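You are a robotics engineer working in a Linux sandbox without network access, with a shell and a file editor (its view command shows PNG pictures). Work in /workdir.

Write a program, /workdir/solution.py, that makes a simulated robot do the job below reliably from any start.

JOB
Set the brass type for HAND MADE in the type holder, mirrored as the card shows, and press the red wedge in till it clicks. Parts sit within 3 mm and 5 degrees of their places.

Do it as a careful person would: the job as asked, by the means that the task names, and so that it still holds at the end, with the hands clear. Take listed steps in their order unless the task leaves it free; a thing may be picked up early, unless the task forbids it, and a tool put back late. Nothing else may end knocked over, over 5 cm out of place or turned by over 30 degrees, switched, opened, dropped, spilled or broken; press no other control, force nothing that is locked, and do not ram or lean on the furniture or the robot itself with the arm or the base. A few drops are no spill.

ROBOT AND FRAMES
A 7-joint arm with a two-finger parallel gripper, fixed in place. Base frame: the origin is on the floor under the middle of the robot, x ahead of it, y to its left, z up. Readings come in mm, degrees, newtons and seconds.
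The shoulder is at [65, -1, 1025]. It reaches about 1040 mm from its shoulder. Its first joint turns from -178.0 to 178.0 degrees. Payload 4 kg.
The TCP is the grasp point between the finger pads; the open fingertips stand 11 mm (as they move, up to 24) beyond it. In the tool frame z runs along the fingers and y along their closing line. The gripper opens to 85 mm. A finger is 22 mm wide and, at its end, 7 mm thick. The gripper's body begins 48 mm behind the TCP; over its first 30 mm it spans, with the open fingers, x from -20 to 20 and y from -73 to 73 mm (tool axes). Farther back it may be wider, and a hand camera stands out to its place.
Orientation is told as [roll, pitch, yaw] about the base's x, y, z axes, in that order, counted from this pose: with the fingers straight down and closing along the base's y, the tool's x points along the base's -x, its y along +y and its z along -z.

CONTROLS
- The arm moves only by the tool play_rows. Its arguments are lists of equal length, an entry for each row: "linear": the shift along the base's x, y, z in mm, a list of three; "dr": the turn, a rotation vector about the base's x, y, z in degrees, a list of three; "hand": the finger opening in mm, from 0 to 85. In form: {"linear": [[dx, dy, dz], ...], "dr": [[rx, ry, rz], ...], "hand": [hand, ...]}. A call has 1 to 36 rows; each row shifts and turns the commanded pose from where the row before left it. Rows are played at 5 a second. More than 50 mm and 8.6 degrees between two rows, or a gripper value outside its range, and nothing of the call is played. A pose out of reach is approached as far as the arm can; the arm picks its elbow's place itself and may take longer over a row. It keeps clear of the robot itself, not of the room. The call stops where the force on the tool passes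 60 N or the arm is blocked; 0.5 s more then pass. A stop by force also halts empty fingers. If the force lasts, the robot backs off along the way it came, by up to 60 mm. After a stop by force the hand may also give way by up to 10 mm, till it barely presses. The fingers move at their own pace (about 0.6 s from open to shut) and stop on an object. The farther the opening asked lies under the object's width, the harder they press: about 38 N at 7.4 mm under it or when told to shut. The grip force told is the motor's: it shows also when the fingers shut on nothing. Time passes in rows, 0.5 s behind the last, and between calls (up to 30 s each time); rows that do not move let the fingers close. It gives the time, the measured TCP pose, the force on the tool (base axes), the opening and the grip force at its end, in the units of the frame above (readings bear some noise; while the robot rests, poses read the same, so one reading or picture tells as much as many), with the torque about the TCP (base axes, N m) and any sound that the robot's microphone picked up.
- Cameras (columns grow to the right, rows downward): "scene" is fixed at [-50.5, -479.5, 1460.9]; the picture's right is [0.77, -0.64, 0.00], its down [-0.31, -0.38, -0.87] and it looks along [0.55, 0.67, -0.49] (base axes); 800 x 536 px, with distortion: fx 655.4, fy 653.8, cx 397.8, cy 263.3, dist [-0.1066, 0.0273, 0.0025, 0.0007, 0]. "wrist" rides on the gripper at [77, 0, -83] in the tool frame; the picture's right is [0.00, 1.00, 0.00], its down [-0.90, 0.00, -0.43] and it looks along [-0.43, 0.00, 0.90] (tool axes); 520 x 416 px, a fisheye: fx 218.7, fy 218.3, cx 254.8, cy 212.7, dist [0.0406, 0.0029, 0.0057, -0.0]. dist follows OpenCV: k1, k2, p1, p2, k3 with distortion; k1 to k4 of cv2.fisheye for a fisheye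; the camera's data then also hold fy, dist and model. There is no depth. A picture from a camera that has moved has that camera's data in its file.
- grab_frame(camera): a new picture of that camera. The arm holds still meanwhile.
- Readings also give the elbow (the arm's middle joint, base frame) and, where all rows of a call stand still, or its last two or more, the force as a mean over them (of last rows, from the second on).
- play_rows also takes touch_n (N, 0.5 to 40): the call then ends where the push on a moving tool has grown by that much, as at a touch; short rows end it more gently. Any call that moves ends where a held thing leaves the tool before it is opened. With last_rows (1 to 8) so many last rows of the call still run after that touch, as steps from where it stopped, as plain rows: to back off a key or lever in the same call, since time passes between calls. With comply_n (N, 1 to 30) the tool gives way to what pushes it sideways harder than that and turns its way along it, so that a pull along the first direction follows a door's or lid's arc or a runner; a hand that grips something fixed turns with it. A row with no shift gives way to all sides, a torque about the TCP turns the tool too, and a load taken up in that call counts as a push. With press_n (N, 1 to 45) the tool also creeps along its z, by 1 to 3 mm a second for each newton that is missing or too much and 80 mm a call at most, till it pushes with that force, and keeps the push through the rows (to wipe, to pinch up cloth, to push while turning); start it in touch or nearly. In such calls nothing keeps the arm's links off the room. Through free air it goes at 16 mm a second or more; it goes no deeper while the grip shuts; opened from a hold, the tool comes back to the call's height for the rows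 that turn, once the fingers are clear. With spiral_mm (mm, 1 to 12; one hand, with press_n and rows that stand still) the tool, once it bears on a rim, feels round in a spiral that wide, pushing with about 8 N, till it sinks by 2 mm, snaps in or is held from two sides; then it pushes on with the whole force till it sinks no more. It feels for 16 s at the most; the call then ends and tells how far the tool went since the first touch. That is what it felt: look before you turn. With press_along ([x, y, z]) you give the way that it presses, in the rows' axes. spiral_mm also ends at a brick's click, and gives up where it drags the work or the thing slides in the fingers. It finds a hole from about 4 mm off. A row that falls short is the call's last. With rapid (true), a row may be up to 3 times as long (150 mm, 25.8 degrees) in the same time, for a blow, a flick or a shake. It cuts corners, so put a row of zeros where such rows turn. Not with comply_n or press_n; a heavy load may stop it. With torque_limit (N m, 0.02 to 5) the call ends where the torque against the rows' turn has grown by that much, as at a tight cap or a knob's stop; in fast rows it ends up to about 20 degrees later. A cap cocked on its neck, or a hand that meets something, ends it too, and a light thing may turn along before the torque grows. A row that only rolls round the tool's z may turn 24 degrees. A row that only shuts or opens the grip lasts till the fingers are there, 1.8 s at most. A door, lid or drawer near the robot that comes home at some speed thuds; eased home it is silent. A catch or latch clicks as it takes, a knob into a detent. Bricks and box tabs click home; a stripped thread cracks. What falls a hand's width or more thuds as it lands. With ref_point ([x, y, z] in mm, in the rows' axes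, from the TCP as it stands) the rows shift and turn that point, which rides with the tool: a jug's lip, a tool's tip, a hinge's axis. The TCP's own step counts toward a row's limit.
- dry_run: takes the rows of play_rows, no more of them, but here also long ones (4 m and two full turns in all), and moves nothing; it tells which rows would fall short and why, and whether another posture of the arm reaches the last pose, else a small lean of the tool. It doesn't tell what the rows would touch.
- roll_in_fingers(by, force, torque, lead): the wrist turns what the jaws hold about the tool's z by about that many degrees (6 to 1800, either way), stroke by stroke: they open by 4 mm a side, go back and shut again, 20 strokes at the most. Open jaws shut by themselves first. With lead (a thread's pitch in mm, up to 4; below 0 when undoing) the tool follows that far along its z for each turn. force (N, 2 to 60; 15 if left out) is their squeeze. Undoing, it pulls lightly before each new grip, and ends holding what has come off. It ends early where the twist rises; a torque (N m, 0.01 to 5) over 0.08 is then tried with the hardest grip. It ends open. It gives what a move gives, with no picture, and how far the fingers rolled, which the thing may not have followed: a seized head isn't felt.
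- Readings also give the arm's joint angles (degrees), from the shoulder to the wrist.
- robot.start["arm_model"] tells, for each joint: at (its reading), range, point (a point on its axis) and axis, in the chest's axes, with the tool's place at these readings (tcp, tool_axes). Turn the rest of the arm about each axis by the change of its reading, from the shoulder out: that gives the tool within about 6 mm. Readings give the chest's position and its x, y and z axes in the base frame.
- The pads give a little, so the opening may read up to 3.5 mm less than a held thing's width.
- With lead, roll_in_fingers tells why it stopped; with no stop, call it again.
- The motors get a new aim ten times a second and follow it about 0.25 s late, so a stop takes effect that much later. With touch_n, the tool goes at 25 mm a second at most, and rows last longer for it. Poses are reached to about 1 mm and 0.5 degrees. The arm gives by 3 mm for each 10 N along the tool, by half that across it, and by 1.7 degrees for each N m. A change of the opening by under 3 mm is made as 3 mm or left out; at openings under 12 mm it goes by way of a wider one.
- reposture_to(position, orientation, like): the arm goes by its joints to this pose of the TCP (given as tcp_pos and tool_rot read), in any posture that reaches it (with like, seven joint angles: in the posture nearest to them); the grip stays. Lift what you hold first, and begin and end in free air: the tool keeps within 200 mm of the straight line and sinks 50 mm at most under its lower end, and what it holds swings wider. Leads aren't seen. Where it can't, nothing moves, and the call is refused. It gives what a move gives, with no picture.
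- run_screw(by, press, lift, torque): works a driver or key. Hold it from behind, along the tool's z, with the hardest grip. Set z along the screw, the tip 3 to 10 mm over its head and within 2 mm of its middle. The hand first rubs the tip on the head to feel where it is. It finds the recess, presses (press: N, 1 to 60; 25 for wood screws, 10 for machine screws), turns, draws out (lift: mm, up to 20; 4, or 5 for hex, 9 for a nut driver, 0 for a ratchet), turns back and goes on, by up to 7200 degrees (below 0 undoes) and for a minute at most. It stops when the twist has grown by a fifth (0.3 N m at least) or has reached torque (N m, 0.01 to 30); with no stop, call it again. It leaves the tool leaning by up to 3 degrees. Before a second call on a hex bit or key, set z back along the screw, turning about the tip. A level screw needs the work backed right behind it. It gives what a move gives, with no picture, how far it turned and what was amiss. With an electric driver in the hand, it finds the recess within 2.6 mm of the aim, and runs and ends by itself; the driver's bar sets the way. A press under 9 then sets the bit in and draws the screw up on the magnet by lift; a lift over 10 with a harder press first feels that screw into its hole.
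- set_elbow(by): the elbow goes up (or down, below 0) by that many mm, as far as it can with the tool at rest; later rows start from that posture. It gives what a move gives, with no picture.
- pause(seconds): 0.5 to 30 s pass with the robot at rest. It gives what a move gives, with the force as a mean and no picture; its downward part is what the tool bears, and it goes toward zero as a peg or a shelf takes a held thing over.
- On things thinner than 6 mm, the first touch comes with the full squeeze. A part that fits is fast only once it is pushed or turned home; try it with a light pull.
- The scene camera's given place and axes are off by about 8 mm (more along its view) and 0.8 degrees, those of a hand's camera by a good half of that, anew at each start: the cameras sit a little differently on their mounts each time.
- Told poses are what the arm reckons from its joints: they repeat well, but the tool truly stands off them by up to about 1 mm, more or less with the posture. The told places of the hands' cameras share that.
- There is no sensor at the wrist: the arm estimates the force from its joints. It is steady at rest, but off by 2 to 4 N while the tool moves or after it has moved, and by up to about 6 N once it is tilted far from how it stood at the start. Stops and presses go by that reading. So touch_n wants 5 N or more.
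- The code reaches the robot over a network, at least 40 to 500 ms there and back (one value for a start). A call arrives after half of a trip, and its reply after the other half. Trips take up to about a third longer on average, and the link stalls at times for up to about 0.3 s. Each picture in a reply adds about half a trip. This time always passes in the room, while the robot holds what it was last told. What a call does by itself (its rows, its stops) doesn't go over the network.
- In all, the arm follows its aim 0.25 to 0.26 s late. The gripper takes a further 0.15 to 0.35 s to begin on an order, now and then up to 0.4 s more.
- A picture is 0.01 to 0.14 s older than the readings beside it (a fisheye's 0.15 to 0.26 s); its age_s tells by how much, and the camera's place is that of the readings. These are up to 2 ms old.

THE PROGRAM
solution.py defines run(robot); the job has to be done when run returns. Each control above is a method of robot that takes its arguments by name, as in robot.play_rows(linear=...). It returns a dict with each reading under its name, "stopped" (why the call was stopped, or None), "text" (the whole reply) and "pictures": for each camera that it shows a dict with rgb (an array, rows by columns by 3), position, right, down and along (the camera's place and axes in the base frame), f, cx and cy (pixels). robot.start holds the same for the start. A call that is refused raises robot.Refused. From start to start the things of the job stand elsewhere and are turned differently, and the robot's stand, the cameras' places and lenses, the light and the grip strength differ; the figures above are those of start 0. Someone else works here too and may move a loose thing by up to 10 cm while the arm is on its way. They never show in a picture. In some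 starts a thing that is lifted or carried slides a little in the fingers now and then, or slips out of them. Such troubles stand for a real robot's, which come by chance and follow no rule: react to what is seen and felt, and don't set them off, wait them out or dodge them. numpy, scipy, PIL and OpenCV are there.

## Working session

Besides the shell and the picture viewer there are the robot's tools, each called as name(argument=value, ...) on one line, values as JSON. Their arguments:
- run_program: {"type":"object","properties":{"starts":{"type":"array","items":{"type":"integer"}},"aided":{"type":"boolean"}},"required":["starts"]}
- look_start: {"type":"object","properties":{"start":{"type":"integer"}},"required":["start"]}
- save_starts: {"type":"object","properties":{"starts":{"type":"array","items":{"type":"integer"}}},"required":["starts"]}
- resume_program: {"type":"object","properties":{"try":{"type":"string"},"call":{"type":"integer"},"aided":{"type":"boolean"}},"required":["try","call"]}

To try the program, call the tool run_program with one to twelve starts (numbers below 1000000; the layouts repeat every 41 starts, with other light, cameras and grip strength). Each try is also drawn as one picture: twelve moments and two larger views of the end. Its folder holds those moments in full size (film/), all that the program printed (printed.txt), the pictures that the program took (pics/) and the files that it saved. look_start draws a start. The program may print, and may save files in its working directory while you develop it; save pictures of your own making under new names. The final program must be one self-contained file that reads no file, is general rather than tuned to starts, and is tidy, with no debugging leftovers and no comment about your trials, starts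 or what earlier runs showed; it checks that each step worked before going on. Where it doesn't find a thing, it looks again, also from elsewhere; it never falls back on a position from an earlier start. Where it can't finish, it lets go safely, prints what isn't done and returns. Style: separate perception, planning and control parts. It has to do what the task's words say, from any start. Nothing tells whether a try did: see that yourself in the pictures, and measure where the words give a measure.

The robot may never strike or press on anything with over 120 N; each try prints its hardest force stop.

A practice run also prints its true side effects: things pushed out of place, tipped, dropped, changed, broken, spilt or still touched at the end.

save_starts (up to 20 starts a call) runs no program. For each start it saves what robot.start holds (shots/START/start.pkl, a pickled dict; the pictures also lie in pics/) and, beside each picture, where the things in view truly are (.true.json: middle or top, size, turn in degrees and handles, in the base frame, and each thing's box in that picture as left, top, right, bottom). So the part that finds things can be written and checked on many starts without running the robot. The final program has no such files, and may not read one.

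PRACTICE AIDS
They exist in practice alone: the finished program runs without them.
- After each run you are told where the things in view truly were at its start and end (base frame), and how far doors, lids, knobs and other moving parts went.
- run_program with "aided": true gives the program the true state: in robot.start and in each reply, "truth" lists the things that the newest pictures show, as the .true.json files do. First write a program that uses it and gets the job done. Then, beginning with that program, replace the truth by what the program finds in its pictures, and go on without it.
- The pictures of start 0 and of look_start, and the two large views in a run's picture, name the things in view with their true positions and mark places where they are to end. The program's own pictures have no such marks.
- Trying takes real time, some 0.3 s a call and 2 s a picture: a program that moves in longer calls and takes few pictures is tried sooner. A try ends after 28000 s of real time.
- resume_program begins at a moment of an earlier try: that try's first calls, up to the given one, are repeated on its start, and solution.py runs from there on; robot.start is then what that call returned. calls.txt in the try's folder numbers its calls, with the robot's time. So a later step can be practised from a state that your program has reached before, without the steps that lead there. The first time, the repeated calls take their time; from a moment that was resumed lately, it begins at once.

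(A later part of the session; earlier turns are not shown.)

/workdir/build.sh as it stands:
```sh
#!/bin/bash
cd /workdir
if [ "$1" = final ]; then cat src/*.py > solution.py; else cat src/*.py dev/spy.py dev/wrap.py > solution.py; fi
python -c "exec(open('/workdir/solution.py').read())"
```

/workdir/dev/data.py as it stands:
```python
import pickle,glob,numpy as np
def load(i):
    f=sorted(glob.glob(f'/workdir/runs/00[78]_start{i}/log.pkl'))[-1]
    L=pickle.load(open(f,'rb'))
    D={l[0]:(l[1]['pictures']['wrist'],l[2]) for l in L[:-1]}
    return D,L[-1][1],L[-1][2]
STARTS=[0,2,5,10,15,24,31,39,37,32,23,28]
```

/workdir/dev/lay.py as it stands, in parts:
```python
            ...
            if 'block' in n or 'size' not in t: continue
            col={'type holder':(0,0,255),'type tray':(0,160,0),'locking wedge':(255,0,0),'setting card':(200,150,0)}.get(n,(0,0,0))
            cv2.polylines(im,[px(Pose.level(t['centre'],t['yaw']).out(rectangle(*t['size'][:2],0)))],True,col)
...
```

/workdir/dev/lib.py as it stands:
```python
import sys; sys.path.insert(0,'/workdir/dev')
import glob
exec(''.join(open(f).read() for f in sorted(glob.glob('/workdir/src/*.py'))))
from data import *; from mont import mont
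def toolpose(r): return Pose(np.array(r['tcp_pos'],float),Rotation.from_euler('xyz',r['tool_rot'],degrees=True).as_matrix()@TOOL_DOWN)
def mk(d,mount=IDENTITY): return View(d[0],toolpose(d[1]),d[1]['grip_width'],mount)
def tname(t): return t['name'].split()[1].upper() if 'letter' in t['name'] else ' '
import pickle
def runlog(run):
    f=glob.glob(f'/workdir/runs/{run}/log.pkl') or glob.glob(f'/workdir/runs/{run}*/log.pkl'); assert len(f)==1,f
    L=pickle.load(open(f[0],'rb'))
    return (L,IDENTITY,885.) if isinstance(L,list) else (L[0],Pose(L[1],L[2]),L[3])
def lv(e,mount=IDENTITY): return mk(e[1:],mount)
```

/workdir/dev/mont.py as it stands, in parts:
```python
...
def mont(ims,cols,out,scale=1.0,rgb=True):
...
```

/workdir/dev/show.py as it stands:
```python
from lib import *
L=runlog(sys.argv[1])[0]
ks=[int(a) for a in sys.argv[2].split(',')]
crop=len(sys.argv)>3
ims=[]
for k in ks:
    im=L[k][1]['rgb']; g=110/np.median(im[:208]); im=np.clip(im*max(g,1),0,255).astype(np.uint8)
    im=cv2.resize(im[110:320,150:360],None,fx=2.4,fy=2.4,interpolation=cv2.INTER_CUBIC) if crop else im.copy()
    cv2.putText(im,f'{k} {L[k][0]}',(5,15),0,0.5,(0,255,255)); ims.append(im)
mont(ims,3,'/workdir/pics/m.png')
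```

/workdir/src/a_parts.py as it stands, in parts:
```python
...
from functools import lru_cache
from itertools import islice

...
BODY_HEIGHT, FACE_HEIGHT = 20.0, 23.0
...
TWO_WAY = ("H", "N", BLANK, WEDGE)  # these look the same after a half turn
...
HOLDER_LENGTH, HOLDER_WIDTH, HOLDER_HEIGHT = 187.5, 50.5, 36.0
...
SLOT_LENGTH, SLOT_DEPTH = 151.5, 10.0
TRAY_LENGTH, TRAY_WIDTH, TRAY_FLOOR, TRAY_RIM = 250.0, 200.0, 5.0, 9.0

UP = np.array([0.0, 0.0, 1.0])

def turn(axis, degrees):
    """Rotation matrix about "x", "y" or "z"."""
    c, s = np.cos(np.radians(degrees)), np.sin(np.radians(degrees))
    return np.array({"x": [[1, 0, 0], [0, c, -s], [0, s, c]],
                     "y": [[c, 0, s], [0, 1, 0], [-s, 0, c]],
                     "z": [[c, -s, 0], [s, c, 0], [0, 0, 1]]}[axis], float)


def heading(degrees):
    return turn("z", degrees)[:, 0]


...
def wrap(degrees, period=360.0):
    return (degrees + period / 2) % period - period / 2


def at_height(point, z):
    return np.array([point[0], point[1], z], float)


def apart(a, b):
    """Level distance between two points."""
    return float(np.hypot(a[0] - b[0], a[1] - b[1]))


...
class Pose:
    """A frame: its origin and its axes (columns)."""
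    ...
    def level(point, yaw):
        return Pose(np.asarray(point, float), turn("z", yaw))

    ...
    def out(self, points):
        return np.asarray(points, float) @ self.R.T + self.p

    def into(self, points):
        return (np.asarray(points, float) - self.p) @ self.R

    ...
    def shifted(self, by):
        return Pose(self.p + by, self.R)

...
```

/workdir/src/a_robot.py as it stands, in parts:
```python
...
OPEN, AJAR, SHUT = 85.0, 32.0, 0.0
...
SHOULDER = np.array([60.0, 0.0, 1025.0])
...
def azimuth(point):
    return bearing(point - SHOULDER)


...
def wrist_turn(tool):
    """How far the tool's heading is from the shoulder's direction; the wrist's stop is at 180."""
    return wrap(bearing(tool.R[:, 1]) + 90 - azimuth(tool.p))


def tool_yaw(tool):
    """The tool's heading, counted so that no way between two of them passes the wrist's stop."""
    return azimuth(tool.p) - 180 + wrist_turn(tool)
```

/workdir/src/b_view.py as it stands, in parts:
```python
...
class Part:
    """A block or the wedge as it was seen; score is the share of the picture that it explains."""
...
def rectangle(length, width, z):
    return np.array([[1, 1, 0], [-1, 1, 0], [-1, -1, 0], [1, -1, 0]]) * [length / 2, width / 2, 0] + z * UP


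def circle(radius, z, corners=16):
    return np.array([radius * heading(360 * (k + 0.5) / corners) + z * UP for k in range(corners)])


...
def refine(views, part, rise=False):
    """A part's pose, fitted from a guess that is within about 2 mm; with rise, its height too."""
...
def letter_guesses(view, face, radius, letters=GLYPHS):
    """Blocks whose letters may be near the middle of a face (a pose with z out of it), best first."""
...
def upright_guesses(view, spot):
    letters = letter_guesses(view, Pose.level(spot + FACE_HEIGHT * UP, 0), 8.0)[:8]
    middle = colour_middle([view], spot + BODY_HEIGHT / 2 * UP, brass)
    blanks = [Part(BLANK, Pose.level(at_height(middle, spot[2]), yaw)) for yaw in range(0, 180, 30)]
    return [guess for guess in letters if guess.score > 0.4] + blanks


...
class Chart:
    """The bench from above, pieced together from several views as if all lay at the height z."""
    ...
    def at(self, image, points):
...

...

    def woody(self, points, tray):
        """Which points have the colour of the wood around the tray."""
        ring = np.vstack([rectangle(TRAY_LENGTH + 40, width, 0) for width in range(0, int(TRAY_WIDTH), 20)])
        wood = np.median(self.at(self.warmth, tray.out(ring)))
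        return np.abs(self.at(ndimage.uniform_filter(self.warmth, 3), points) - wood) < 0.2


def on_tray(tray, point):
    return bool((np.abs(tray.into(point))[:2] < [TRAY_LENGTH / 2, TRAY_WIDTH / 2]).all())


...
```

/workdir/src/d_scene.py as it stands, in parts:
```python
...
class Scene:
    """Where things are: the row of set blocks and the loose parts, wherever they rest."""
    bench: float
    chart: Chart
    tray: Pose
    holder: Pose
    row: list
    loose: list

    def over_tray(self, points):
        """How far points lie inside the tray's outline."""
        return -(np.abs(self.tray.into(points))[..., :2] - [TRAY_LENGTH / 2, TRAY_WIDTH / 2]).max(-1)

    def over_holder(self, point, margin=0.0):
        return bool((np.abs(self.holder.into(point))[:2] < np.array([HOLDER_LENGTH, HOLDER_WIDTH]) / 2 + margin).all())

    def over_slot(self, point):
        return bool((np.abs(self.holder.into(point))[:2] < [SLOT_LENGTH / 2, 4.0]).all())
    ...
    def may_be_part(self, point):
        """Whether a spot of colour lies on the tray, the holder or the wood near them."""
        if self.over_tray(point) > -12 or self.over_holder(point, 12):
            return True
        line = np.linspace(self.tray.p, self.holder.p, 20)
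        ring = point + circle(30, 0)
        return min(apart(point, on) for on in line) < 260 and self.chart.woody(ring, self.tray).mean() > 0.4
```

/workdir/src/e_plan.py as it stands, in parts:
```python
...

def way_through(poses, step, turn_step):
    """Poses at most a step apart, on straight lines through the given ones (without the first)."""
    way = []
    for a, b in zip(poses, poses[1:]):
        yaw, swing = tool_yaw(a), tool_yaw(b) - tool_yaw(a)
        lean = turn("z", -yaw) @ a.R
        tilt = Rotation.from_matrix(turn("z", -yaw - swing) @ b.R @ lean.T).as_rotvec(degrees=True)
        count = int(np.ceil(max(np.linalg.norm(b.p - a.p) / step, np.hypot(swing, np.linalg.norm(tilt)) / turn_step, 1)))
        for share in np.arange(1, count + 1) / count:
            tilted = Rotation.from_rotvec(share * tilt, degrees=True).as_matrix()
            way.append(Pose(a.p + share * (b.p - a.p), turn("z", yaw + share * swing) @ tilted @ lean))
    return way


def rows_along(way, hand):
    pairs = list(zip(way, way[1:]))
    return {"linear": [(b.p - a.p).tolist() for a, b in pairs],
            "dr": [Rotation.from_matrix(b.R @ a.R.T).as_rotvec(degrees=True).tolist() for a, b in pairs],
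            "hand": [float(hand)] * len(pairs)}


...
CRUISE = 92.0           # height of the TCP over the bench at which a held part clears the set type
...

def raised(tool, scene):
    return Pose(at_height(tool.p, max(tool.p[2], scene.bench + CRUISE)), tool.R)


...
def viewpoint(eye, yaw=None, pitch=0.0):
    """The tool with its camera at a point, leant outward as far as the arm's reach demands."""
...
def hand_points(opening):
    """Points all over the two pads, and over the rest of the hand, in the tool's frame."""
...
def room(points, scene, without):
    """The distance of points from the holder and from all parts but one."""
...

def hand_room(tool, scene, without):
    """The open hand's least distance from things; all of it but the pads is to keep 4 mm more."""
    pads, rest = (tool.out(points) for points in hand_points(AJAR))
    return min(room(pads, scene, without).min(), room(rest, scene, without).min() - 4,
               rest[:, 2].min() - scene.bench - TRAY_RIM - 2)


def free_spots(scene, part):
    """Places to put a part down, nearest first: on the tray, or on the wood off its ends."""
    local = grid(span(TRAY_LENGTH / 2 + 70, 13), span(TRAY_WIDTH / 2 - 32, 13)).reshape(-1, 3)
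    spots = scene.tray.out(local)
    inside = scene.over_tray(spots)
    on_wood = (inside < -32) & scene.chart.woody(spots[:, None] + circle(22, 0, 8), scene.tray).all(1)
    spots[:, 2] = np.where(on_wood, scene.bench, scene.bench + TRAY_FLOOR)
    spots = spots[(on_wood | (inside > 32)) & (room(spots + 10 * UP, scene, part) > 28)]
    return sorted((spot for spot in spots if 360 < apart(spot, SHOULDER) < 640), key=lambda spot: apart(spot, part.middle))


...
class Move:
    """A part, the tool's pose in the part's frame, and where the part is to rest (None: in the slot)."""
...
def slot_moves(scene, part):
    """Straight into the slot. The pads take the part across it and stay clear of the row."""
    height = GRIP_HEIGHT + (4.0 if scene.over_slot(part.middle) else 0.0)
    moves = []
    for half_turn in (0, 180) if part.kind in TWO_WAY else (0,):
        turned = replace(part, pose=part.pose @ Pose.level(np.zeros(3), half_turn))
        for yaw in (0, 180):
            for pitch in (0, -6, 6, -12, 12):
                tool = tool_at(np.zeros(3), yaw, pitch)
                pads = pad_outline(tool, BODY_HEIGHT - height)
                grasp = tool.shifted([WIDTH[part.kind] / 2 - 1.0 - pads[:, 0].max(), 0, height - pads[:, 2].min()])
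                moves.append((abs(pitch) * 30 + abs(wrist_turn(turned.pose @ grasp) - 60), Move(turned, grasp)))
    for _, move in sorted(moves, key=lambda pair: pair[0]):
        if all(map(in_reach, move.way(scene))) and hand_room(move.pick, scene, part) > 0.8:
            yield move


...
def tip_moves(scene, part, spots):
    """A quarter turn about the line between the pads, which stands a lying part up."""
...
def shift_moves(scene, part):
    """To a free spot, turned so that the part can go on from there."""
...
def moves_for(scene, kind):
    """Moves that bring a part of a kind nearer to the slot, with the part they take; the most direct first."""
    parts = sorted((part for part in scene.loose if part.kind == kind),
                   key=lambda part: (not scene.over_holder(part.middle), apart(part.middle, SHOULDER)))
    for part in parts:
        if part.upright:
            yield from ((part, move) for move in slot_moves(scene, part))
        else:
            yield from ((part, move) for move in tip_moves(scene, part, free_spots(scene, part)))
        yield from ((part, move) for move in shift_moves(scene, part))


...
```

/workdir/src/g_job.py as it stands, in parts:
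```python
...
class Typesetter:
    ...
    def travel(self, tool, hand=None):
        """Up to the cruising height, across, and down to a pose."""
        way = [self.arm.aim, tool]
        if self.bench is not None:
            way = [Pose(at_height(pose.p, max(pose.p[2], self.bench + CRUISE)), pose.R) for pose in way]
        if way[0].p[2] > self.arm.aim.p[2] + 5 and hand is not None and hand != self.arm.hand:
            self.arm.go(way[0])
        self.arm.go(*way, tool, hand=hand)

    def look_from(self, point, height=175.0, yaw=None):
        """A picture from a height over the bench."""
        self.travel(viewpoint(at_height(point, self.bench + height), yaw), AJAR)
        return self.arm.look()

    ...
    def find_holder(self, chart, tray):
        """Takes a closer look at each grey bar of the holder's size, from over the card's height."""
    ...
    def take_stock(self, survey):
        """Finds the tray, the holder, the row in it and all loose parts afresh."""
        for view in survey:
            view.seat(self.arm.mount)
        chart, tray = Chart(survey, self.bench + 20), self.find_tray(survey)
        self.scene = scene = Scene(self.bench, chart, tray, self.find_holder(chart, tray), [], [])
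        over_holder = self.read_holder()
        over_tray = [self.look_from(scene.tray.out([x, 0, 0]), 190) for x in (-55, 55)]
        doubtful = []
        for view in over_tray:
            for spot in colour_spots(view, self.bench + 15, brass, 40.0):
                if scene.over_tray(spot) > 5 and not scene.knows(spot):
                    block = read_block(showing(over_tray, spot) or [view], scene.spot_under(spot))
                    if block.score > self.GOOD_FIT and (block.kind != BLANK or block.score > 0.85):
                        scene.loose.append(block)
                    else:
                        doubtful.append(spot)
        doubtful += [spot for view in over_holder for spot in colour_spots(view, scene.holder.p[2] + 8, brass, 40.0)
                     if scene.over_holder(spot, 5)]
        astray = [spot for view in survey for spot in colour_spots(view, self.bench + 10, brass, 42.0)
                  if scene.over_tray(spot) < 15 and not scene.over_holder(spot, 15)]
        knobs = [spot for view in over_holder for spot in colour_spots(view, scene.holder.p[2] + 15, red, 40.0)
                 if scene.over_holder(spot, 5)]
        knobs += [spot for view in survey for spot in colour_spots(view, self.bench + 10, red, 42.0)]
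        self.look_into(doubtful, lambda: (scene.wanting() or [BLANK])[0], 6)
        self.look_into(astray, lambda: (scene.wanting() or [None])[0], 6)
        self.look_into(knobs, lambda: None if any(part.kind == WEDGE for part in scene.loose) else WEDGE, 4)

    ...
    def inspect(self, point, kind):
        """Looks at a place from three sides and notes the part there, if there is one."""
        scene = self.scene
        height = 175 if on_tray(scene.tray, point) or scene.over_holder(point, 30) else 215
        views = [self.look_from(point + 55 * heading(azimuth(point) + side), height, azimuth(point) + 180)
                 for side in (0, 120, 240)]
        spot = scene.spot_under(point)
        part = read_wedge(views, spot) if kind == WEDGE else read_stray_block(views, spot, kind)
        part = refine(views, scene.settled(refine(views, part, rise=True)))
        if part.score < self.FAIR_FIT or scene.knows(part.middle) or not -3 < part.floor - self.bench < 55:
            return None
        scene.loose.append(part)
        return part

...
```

```bash
cd /workdir && cat > dev/an.py <<'E'
from lib import *
import re
def card_gap(pts,c):
    P=Pose.level(at_height(c['centre'],885),c['yaw']); q=P.into(pts)
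    if (P.into(SHOULDER)[1]>0): q=q*[1,-1,1]
    # leaning sheet from (-52,0) to (52*0.75,121), solid behind it
    n=np.array([-121,92.])/np.hypot(121,92); d=(q[:,1]+52.5)*n[0]+q[:,2]*n[1]
    return np.linalg.norm(np.maximum(np.stack([d,np.abs(q[:,0])-180,q[:,2]-121,q[:,1]-52.5],1),0),axis=1).min()
for r in sys.argv[1:]:
  for f in sorted(glob.glob(f'/workdir/runs/{r}*/log.pkl')):
    L,_,_,b,W,SEEN=pickle.load(open(f,'rb')); print('==',f.split('/')[-2],'bench',round(b,1))
    last={}; cards=[]
    for e in L:
        n=int(e[0].split()[0][1:])
        for t in e[3] or []:
            k=t['name']
            if k=='setting card': cards.append((n,t))
            if re.match('letter [adhnme] |blank|locking',k) or 'size' not in t: continue
            if k in last and (apart(last[k][1]['centre'],t['centre'])>1.5 or abs(wrap(last[k][1]['yaw']-t['yaw']))>1.5): print('  moved',k,'between',last[k][0],n,np.subtract(t['centre'],last[k][1]['centre']),t['yaw']-last[k][1]['yaw']); last[k]=(n,t)
            elif k in last: last[k]=(n,last[k][1])
            else: last[k]=(n,t)
    best=[]
    for n,p,rot,lin,dr,w,st in W:
        if not cards: break
        c=[t for m,t in cards if m>=n][:1] or [cards[-1][1]]
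        T=toolpose({'tcp_pos':p,'tool_rot':rot}); pts=np.vstack(hand_points(85. if w>60 else 32.)); g=999
        for a,d in zip(lin,dr):
            T=Pose(T.p+a,Rotation.from_rotvec(d,degrees=True).as_matrix()@T.R); g=min(g,card_gap(T.out(pts),c[0]))
        best.append((round(g),n))
    print('  card gap',sorted(best)[:3])
E
python dev/an.py 016_start1 017; grep -B6 -A1 "PRINT Setback" runs/017_start5/trace.txt | cut -c1-420; for r in 22 32; do grep -E '^# (pick|feel)' runs/017_start$r/trace.txt | sed 's/z\[0. 0. 1.\]//; s/array//g' | cut -c3-130 | paste -sd' ' | sed 's/ pick/\npick/g'; done
```

```text
== 016_start10 bench 885.2
  moved setting card between 8 16 [-69. -28.   0.] -7.0
  card gap [(0, 15), (5, 194), (8, 64)]
== 016_start15 bench 885.5
  card gap [(6, 60), (7, 58), (27, 146)]
== 017_start2 bench 885.4
  card gap [(33, 28), (40, 120), (40, 121)]
== 017_start22 bench 885.2
  moved letter l type block between 219 228 [ 1. -3.  0.] -1.0
  moved letter t type block between 219 228 [ 0. -2.  0.] -1.0
  moved type tray between 219 228 [ 0. -2.  0.] -1.0
  moved letter k type block between 219 228 [ 0. -2.  0.] -1.0
  card gap [(1, 135), (1, 136), (12, 137)]
== 017_start32 bench 885.1
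  card gap [(55, 137), (57, 135), (57, 136)]
== 017_start5 bench 884.9
  card gap [(52, 163), (52, 168), (54, 273)]
45 picture 19 look<look_from<inspect<w<look_into
# inspect (array([237., 437., 895.]), 'wedge', "'wedge' [230.1 434.4 892.9] z[1.  0.2 0. ] yaw12.1 fl884.9 s0.89")
# take_stock (0, "'A' [ 63.3 639.2 901.4] z[0. 0. 1.] yaw139.4 fl889.9 s0.89; ' ' [102.9 678.6 899.9] z[0. 0. 1.] yaw140.2 fl889.9 s0.93; 'N' [180.3 680.7 901.4] z[0. 0. 1.] yaw132.4 fl889.9 s0.90; 'T' [101.6 601.4 901.4] z[0. 0. 1.] yaw-47.4 fl889.9 s0.90; 'A' [141.  640.9 901.4] z[0. 0. 1.] yaw-40.6 fl889.9 s0.90; 'D' [178.2 525.6 901.4] z[0. 0. 1.] yaw-41.8 fl889.9 s0.89; 'E' [140.  563.5 901.4] z[0. 0. 1.] yaw43.
46 dry_run <genexpr><advance n11 d[148.3  -2.7 -74.2] r[   0.    0. -139.] h32 {} | every row is in reach
47 play_rows go<travel<pick<w n12 d[-59.1 277.9 -55.2] r[ 0.  0. 71.] h32 {} | clock: 97.1; tcp_pos: [183.1, 600.1, 961.5]; tool_rot: [-0.1, -0.1, -41.6]; ft_force: [0.1, 1.1, -0.3]; moment: [-0.19, 0.12, -0.12]; grip_width: 31.6; grip_force: 0.1; joint angles: [80.2, 45.9, 4.6, 52.7, -3.2, 81.7, 61.9]
48 picture 20 look<pick<w<advance
# PRINT Setback: the letter H isn't where it was.
49 play_rows grip<let_go n3 d[0. 0. 0.] r[0. 0. 0.] h32 {} | clock: 98.8; tcp_pos: [183.2, 600.0, 961.9]; tool_rot: [0.0, -0.1, -41.6]; ft_force: [0.0, 1.1, -0.1]; mean force: [0.12, 1.18, -0.16]; moment: [-0.17, 0.12, -0.12]; grip_width: 31.6; grip_force: 0.0; joint angles: [80.2, 45.8, 4.6, 52.7, -3.2, 81.6, 61.9]
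feel -1.2 feel 26.2 feel -0.1
pick ("'H' [327.2 580.3 901.7]  yaw-37.1 fl890.2 s0.91", 'd', ([0.3, 0.2, 0. ]), 'slot', 'pitch', 0, 'w', 16.8) feel 0.2 feel -0.0
pick ("'A' [208.5 607.3 901.7]  yaw144.1 fl890.2 s0.91", 'd', ([ 0.5, -0.5,  0. ]), 'slot', 'pitch', 0, 'w', 17.2) feel 0.7 feel -0.7
pick ("'N' [321.7 657.8 901.7]  yaw136.7 fl890.2 s0.92", 'd', ([-0.3, -0.3,  0. ]), ([327., 580., 890.]), 'pitch', 10, 'w', 14.8 feel 9.2 feel -0.3
pick ("'N' [329.  579.3 901.7]  yaw-42.6 fl890.2 s0.91", 'd', ([ 0.4, -0. ,  0. ]), 'slot', 'pitch', 0, 'w', 16.8) feel -0.3 feel 0.4
pick ("'D' [332.4 502.5 901.7]  yaw-38.2 fl890.2 s0.90", 'd', ([ 0.7, -0.1,  0. ]), 'slot', 'pitch', 0, 'w', 16.8) feel -0.0 feel -0.1
pick ("' ' [244.1 650.8 900.2]  yaw144.4 fl890.2 s0.89", 'd', ([-0.5,  0.6,  0. ]), 'slot', 'pitch', 6, 'w', 16.8) feel -0.0 feel -0.3
pick ("'M' [404.2 587.7 901.7]  yaw-42.8 fl890.2 s0.82", 'd', ([-0.3, -0.3,  0. ]), ([338., 572., 890.]), 'pitch', -20, 'w', 16. feel 9.1 feel -0.3
pick ("'M' [337.8 572.4 901.7]  yaw-43.5 fl890.2 s0.91", 'd', ([-0.1, -0.2,  0. ]), 'slot', 'pitch', 0, 'w', 16.8) feel 0.2 feel 0.2
pick ("'A' [286.  615.2 901.7]  yaw-37.0 fl890.2 s0.93", 'd', ([ 0.4, -0. ,  0. ]), 'slot', 'pitch', 0, 'w', 16.8) feel 0.4 feel -0.1
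pick ("'D' [280.5 693.  901.7]  yaw137.2 fl890.2 s0.93", 'd', ([-0.2, -0. ,  0. ]), ([222., 615., 890.]), 'pitch', 30, 'w', 16.8 feel 8.9 feel -0.4
pick ("'D' [222.6 615.7 901.7]  yaw137.5 fl890.2 s0.92", 'd', ([ 0.3, -0.1,  0. ]), 'slot', 'pitch', 0, 'w', 16.8) feel 0.9 feel -0.4
pick ("'E' [290.4 537.5 901.7]  yaw47.7 fl890.2 s0.90", 'd', ([-0.1, -0.2,  0. ]), 'slot', 'pitch', 0, 'w', 16.8) feel 0.1 feel 0.5
pick ("'wedge' [418.9 266.4 893.2] z[ 0.1 -1.   0. ] yaw-86.5 fl885.2 s0.92", 'd', ([-0.3,  0.1,  0. ]), ([352., 487., 898.]), ' feel 8.6 feel 0.0
pick ("'wedge' [336.4 485.6 898.2] z[-1.   0.1  0. ] yaw173.4 fl890.2 s0.96", 'd', ([-0.3,  0. ,  0. ]), ([337., 489., 890.]), ' feel 8.6 feel -0.4
pick ("'wedge' [335.4 489.  905.7]  yaw-7.6 fl890.2 s0.94", 'd', ([-0.7,  0.3,  0. ]), 'slot', 'pitch', 0, 'w', 16.8) feel 0.7 feel 8.8
feel -0.7 feel 27.2 feel -0.1
pick ("'H' [215.2 624.1 901.6]  yaw-39.4 fl890.1 s0.90", 'd', ([-0.1, -0.1,  0. ]), 'slot', 'pitch', 0, 'w', 16.6) feel 0.5 feel -0.3
pick ("'A' [ 97.9 654.7 901.6]  yaw142.3 fl890.1 s0.89", 'd', ([ 0.1, -1. ,  0. ]), 'slot', 'pitch', 0, 'w', 16.6) feel 0.2 feel 0.5
pick ("'N' [212.1 702.  901.6]  yaw134.8 fl890.1 s0.90", 'd', ([-1.1, -0.1,  0. ]), ([224., 616., 890.]), 'pitch', 20, 'w', 16.6 feel 9.0 feel -0.0
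pick ("'N' [224.9 615.7 901.6]  yaw-44.1 fl890.1 s0.87", 'd', ([ 0.1, -0.1,  0. ]), 'slot', 'pitch', 0, 'w', 16.6) feel 0.1 feel -0.1
pick ("'D' [217.8 546.  901.6]  yaw-39.6 fl890.1 s0.92", 'd', ([ 0.3, -0.8,  0. ]), 'slot', 'pitch', 0, 'w', 16.6) feel 0.3 feel -0.2
pick ("' ' [134.8 696.9 900.1]  yaw143.4 fl890.1 s0.92", 'd', ([-0.7,  0.1,  0. ]), 'slot', 'pitch', 12, 'w', 17.0) feel 0.1 feel -0.0
pick ("'M' [292.6 629.4 901.6]  yaw-44.9 fl890.1 s0.87", 'd', ([-0.3,  0.1,  0. ]), 'slot', 'pitch', 6, 'w', 16.6) feel -0.2 feel -0.4
pick ("'A' [175.4 660.4 901.6]  yaw-38.9 fl890.1 s0.92", 'd', ([-0. , -0.2,  0. ]), 'slot', 'pitch', 6, 'w', 16.6) feel -0.0 feel 0.1
pick ("'D' [172.8 738.9 901.6]  yaw134.2 fl890.1 s0.92", 'd', ([-0.3,  0.7,  0. ]), ([196., 624., 890.]), 'pitch', 20, 'w', 14.8 feel 9.1 feel -0.2
pick ("'D' [195.8 623.2 901.6]  yaw135.4 fl890.1 s0.88", 'd', ([ 0.1, -0.4,  0. ]), 'slot', 'pitch', 0, 'w', 16.6) feel -0.3 feel 0.7
pick ("'E' [178.4 583.4 901.6]  yaw46.3 fl890.1 s0.89", 'd', ([0.8, 0.3, 0. ]), 'slot', 'pitch', 0, 'w', 16.6) feel -0.4 feel 0.1
pick ("'wedge' [284.9 408.1 893.1] z[-0.6  0.8  0. ] yaw129.8 fl885.1 s0.89", 'd', ([0.3, 0.1, 0. ]), ([235., 534., 898.]), 'pit feel 9.2 feel -0.1
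pick ("'wedge' [220.1 533.  898.1] z[-1.  -0.1  0. ] yaw-174.0 fl890.1 s0.91", 'd', ([0.2, 0.5, 0. ]), ([219., 533., 890.]), 'pi feel 9.4 feel -0.3
pick ("'wedge' [219.8 533.3 905.6] z[-0.  0.  1.] yaw5.3 fl890.1 s0.93", 'd', ([-0.2, -0.4,  0. ]), 'slot', 'pitch', 0, 'w', 16. feel -0.1 feel 9.0
```

```bash
cd /workdir && grep -E '^(63|64|193|194) ' runs/016_start10/trace.txt | cut -c1-200; cat > dev/t8.py <<'E'
from lib import *
L,m,b=runlog('017_start5')
e=L[20]; v=lv(e,m)
t=[t for t in e[3] if t['name'].startswith('letter h')][0]; print(t['centre'],t['yaw'])
p=Part('H',Pose.level(at_height(t['centre'],890),t['yaw'])); q=refine([v],p); print(q.middle,q.pose.yaw,q.score)
E
python dev/t8.py; grep -m1 '^# take_stock' runs/017_start5/trace.txt | tr ';' '\n' | cut -c1-100; grep '^# pick' runs/017_start5/trace.txt | head -1;  python dev/show.py 017_start5 14,15,20
```

```text
63 picture 28 look<look_from<inspect<w<look_into
64 play_rows go<travel<look_from<inspect n6 d[ 91.7 -25.6  -0.1] r[0. 0. 0.] h32 {} | clock: 115.3; tcp_pos: [258.3, 527.3, 977.5]; tool_rot: [0.1, 0.1, -105.6]; ft_force: [0.1, -0.2, 0.5]; mean force
193 dry_run <genexpr><advance n8 d[-143.4  277.2  -61.4] r[-0.  0. 51.] h32 {} | every row is in reach
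194 play_rows go<travel<pick<w n10 d[-50.7 274.4 -26.4] r[ -0.   0. -53.] h32 {} | clock: 344.6; tcp_pos: [238.6, 626.5, 951.3]; tool_rot: [0.1, -0.2, -104.4]; ft_force: [0.8, 0.0, 0.0]; moment: [0.04
[151.0, 592.0, 902.0] -44.0
[150.8609087  591.89900687 901.5       ] -44.42054405397913 0.8611342325785586
# take_stock (0, "'A' [ 63.3 639.2 901.4] z[0. 0. 1.] yaw139.4 fl889.9 s0.89
 ' ' [102.9 678.6 899.9] z[0. 0. 1.] yaw140.2 fl889.9 s0.93
 'N' [180.3 680.7 901.4] z[0. 0. 1.] yaw132.4 fl889.9 s0.90
 'T' [101.6 601.4 901.4] z[0. 0. 1.] yaw-47.4 fl889.9 s0.90
 'A' [141.  640.9 901.4] z[0. 0. 1.] yaw-40.6 fl889.9 s0.90
 'D' [178.2 525.6 901.4] z[0. 0. 1.] yaw-41.8 fl889.9 s0.89
 'E' [140.  563.5 901.4] z[0. 0. 1.] yaw43.0 fl889.9 s0.93
 'M' [257.1 604.8 901.4] z[0. 0. 1.] yaw-47.4 fl889.9 s0.89
 'K' [218.7 642.4 901.4] z[0. 0. 1.] yaw-40.6 fl889.9 s0.88
 'H' [179.3 602.9 901.4] z[0. 0. 1.] yaw138.5 fl889.9 s0.91
 'L' [217.7 565.1 901.4] z[0. 0. 1.] yaw137.0 fl889.9 s0.91
 'D' [141.9 718.3 901.4] z[0. 0. 1.] yaw132.8 fl889.9 s0.91
 'wedge' [230.1 434.4 892.9] z[1.  0.2 0. ] yaw12.1 fl884.9 s0.89")
# pick ("'H' [150.8 591.6 901.4] z[0. 0. 1.] yaw135.0 fl889.9 s0.84", 'd', array([-0.5, -0.1,  0. ]), array([170., 593., 890.]), 'pitch', 0, 'w', 14.9)
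```

View /workdir/pics/m.png

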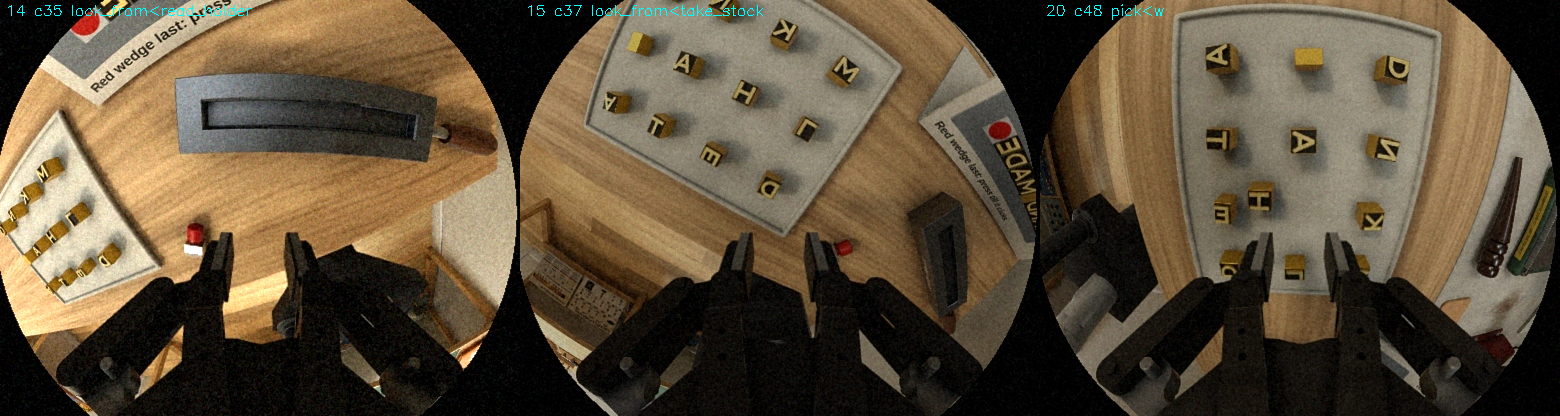

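```bash
cd /workdir && python - <<'E'
p='src/b_view.py'; s=open(p).read()
a=s.index('    def woody('); b=s.index('def on_tray(')
s=s[:a].rstrip()+'''


class Ground:
    """What surrounds the tray and the holder: bare wood, and clutter such as the card and the machines' mat."""

    def __init__(self, chart, tray, holder):
        ring = np.vstack([rectangle(TRAY_LENGTH + 40, width, 0) for width in range(0, int(TRAY_WIDTH), 20)])
        self.chart = chart
        self.tint = ndimage.uniform_filter(chart.warmth, 3) - np.median(chart.at(chart.warmth, tray.out(ring)))
        clutter = self.tint < -0.22
        for pose, size in ((tray, [TRAY_LENGTH, TRAY_WIDTH]), (holder, [HOLDER_LENGTH, HOLDER_WIDTH])):
            clutter &= (np.abs(pose.into(chart.points))[..., :2] > np.array(size) / 2 + 8).any(-1)
        clutter = ndimage.binary_opening(ndimage.binary_fill_holes(clutter), iterations=7)
        self.free = chart.STEP * (ndimage.distance_transform_edt(~clutter) - ndimage.distance_transform_edt(clutter))

    def woody(self, points):
        return np.abs(self.chart.at(self.tint, points)) < 0.2

    def from_clutter(self, points):
        """The level distance of points from the clutter; below 0 over it."""
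        return self.chart.at(self.free, points)


'''+s[b:]
open(p,'w').write(s)
E
cat > dev/t5.py <<'E'
from lib import *
ims=[]
for r in sys.argv[1:]:
    L,mount,bench=runlog(r)
    k=[k for k,e in enumerate(L) if 'survey' in e[0]]; k=k[-6:-1] if r[:3]=='016' else k[-5:]
    V=[lv(L[j],mount) for j in k]; T={t['name']:t for e in L[:k[-1]+14] for t in e[3]}
    C=Chart(V,bench+20); h=T['type holder']
    G=Ground(C,Pose.level(T['type tray']['centre'],T['type tray']['yaw']),Pose.level(np.array(h['centre'])-53.5*heading(h['yaw']),h['yaw']))
    im=cv2.cvtColor(np.clip(G.tint*170+170,0,255).astype(np.uint8),cv2.COLOR_GRAY2RGB); im[G.free<0,0]=160
    t=T['setting card']; q=(Pose.level(t['centre'],t['yaw']).out(rectangle(360,105,0))-C.origin-C.axis[0])[:,:2]/3
    cv2.polylines(im,[q.round().astype(np.int32)],True,(0,255,0))
    ims.append(cv2.resize(im[::-1],None,fx=1.4,fy=1.4))
mont(ims,3,'/workdir/pics/m.png')
E
python dev/t5.py 016_start10 016_start15 017_start2 017_start5 017_start22 017_start32
```

```text
(no output)
```

View /workdir/pics/m.png

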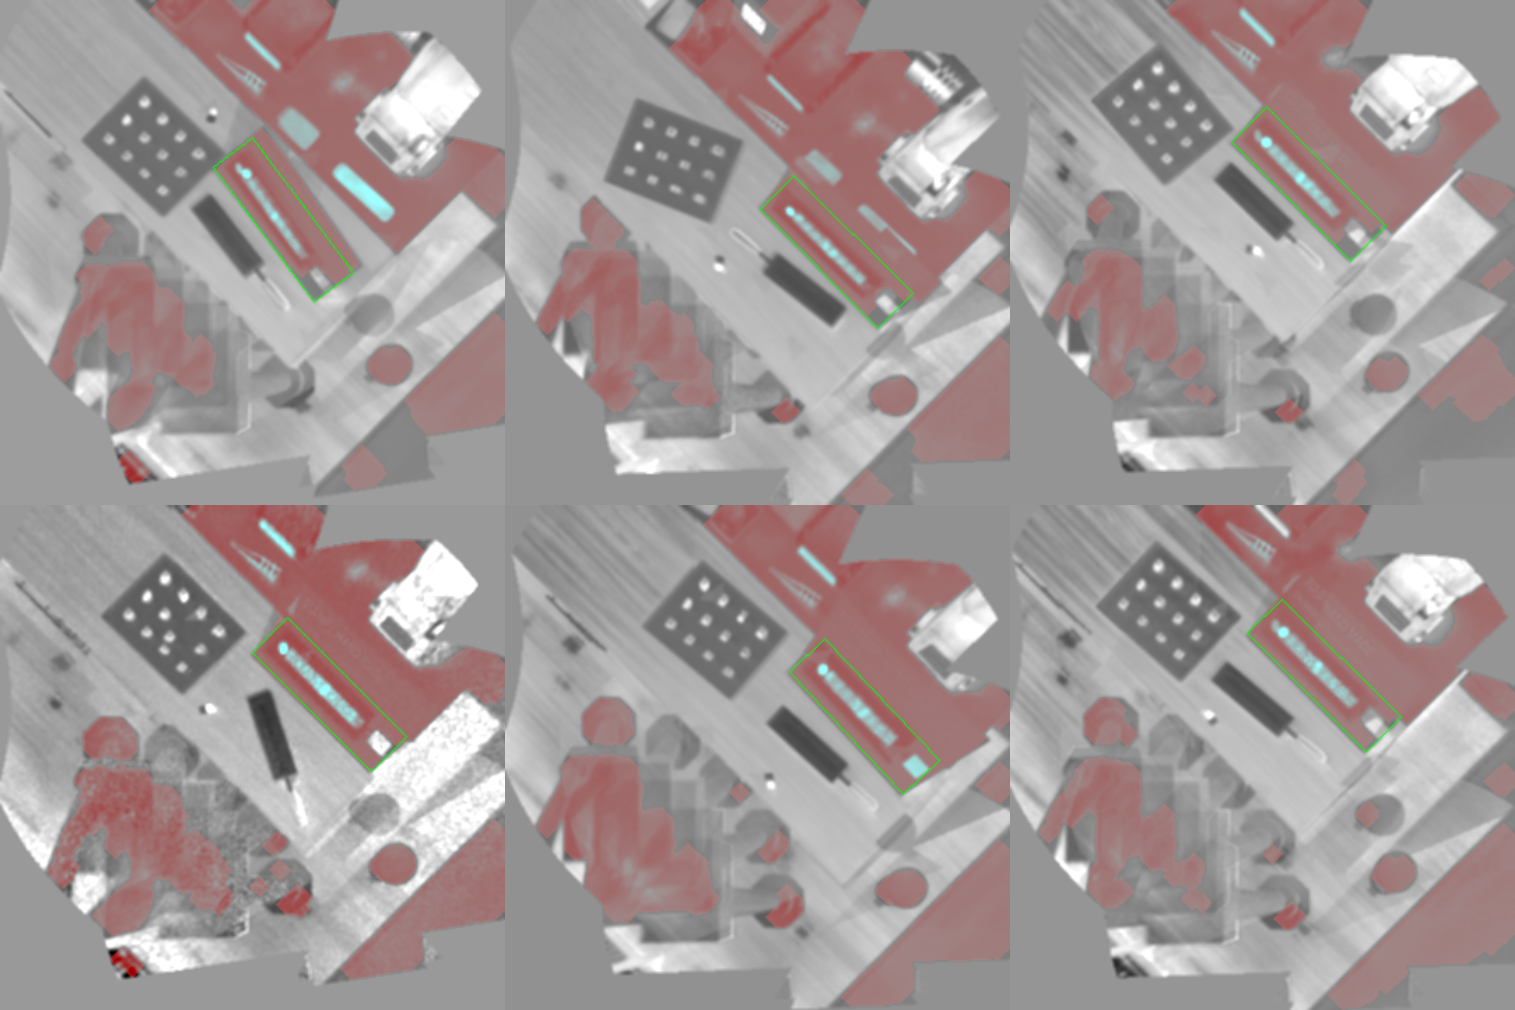

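```bash
cd /workdir && python - <<'E'
p='src/b_view.py'; s=open(p).read()
s=s.replace("        clutter = self.tint < -0.22\n","        clutter = (self.tint < -0.22) & (np.linalg.norm((chart.points - SHOULDER)[..., :2], axis=-1) > 380)\n")
s=s.replace('''    letters = letter_guesses(view, Pose.level(spot + FACE_HEIGHT * UP, 0), 8.0)[:8]''','''    letters = letter_guesses(view, Pose.level(spot + FACE_HEIGHT * UP, 0), 8.0)[:8]''')
open(p,'w').write(s)
p='src/a_parts.py'; s=open(p).read()
s=s.replace('''TRAY_LENGTH, TRAY_WIDTH, TRAY_FLOOR, TRAY_RIM = 250.0, 200.0, 5.0, 9.0
''','''TRAY_LENGTH, TRAY_WIDTH, TRAY_FLOOR, TRAY_RIM = 250.0, 200.0, 5.0, 9.0
CARD_HEIGHT = 121.0
''')
open(p,'w').write(s)
p='src/d_scene.py'; s=open(p).read()
s=s.replace("    chart: Chart\n","    ground: Ground\n").replace("    loose: list\n","    loose: list\n    keep_off: float = 10.0          # the hand's least distance from the clutter\n")
s=s.replace("self.chart.woody(ring, self.tray)","self.ground.woody(ring)")
open(p,'w').write(s)
p='src/e_plan.py'; s=open(p).read()
a=s.index('def way_through'); b=s.index('def rows_along')
s=s[:a]+'''def turn_between(a, b):
    """The turn from one pose of the tool to another: a swing about the vertical and a tilt (rotation vector)."""
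    swing = tool_yaw(b) - tool_yaw(a)
    return swing, Rotation.from_matrix(turn("z", -swing) @ b.R @ a.R.T).as_rotvec(degrees=True)


def between(a, b, share):
    swing, tilt = turn_between(a, b)
    tilted = Rotation.from_rotvec(share * tilt, degrees=True).as_matrix()
    return Pose(a.p + share * (b.p - a.p), turn("z", share * swing) @ tilted @ a.R)


def way_through(poses, step, turn_step):
    """Poses at most a step apart, on straight lines through the given ones (without the first)."""
    way = []
    for a, b in zip(poses, poses[1:]):
        swing, tilt = turn_between(a, b)
        count = int(np.ceil(max(np.linalg.norm(b.p - a.p) / step, np.linalg.norm([swing, *tilt]) / turn_step, 1)))
        way += [between(a, b, k / count) for k in range(1, count + 1)]
    return way


'''+s[b:]
s=s.replace('''def raised(tool, scene):
    return Pose(at_height(tool.p, max(tool.p[2], scene.bench + CRUISE)), tool.R)
''','''def raised(tool, bench):
    return Pose(at_height(tool.p, max(tool.p[2], bench + CRUISE)), tool.R)
''')
import re
s=re.sub(r"raised\(([\w.]+), scene\)",r"raised(\1, scene.bench)",s)
s=s.replace('''        return [raised(self.pick, scene.bench), self.pick, raised(self.pick, scene.bench), raised(drop, scene.bench), drop]''','''        above = raised(self.pick, scene.bench)
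        return [above, self.pick, above, raised(drop, scene.bench), drop]''')
s=s.replace('''def hand_room(tool''','''def clutter_room(tool, scene):
    """How far the hand's low parts are from the clutter, which leans or stands back from its near edge."""
    points = tool.out(np.vstack(hand_points(AJAR)))
    height = points[:, 2] - scene.bench
    nearer = points - 0.4 * height[:, None] * heading(azimuth(tool.p))
    return scene.ground.from_clutter(nearer[height < CARD_HEIGHT + 8]).min(initial=100.0) - scene.keep_off


def detour(start, goal, scene):
    """A pose to pass on the way, nearer to the robot, if the straight way would brush the card."""
    def least_room(via):
        return min(clutter_room(pose, scene) for pose in way_through([start, *via, goal], 25.0, 20.0))

    middle = between(start, goal, 0.5)
    choices = [[]] + [[middle.shifted(-pull * heading(azimuth(middle.p)))] for pull in (40, 80, 120)]
    enough = min(0.0, clutter_room(start, scene), clutter_room(goal, scene)) - 3.0
    return next((via for via in choices if least_room(via) > enough), max(choices, key=least_room))


def hand_room(tool''')
s=s.replace('''    return min(room(pads, scene, without).min(), room(rest, scene, without).min() - 4,
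''','''    return min(room(pads, scene, without).min(), room(rest, scene, without).min() - 4, clutter_room(tool, scene),
''')
s=s.replace("scene.chart.woody(spots[:, None] + circle(22, 0, 8), scene.tray)","scene.ground.woody(spots[:, None] + circle(22, 0, 8))")
s=s.replace('''    for part in parts:
        if part.upright:
            yield from ((part, move) for move in slot_moves(scene, part))
        else:
            yield from ((part, move) for move in tip_moves(scene, part, free_spots(scene, part)))
        yield from ((part, move) for move in shift_moves(scene, part))
''','''    for scene in (scene, replace(scene, keep_off=-25.0)):
        for part in parts:
            direct = slot_moves(scene, part) if part.upright else tip_moves(scene, part, free_spots(scene, part))
            yield from ((part, move) for move in chain(direct, shift_moves(scene, part)))
''')
s=s.replace('''    moves = []
    for half_turn in (0, 180) if part.kind in TWO_WAY else (0,):
''','''    as_read = 0 if part.pose.R[:, 1] @ heading(azimuth(part.middle)) > 0 or part.kind not in TWO_WAY else 180
    moves = []
    for half_turn in (0, 180) if part.kind in TWO_WAY else (0,):
''')
s=s.replace('''                moves.append((abs(pitch) * 30 + abs(wrist_turn(turned.pose @ grasp) - 60), Move(turned, grasp)))''','''                cost = 30 * abs(pitch) + abs(wrist_turn(turned.pose @ grasp) - 60) + (half_turn != as_read)
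                moves.append((cost, Move(turned, grasp)))''')
open(p,'w').write(s)
p='src/a_parts.py'; s=open(p).read()
s=s.replace("from itertools import islice","from itertools import chain, islice")
open(p,'w').write(s)
p='src/g_job.py'; s=open(p).read()
s=re.sub(r"raised\(([\w.]+), scene\)",r"raised(\1, scene.bench)",s)
s=s.replace('''            way = [Pose(at_height(pose.p, max(pose.p[2], self.bench + CRUISE)), pose.R) for pose in way]
''','''            way = [raised(pose, self.bench) for pose in way]
        if self.scene:
            way[1:1] = detour(*way, self.scene)
''')
s=s.replace('''        """A picture from a height over the bench."""
        self.travel(viewpoint(at_height(point, self.bench + height), yaw), AJAR)
''','''        """A picture from a height over the bench, or from higher if the card is in the way."""
        tools = (viewpoint(at_height(point, self.bench + z), yaw) for z in np.arange(height, 400, 20))
        self.travel(next(tool for tool in tools if not self.scene or clutter_room(tool, self.scene) > 0), AJAR)
''')
s=s.replace('''        self.scene = scene = Scene(self.bench, chart, tray, self.find_holder(chart, tray), [], [])''','''        holder = self.find_holder(chart, tray)
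        self.scene = scene = Scene(self.bench, Ground(chart, tray, holder), tray, holder, [], [])''')
s=s.replace('''        height = 175 if on_tray(scene.tray, point) or scene.over_holder(point, 30) else 215
        views = [self.look_from(point + 55 * heading(azimuth(point) + side), height, azimuth(point) + 180)
                 for side in (0, 120, 240)]
''','''        outward = azimuth(point)
        views = [self.look_from(point + 55 * heading(outward + side), yaw=outward + 180) for side in (0, 120, 240)]
''')
open(p,'w').write(s)
E
./build.sh; grep -n "ground\b" src/*.py | head -20
```

```text
src/d_scene.py:9:    ground: Ground
src/d_scene.py:68:        return min(apart(point, on) for on in line) < 260 and self.ground.woody(ring).mean() > 0.4
src/e_plan.py:122:    return scene.ground.from_clutter(nearer[height < CARD_HEIGHT + 8]).min(initial=100.0) - scene.keep_off
src/e_plan.py:148:    on_wood = (inside < -32) & scene.ground.woody(spots[:, None] + circle(22, 0, 8)).all(1)
```

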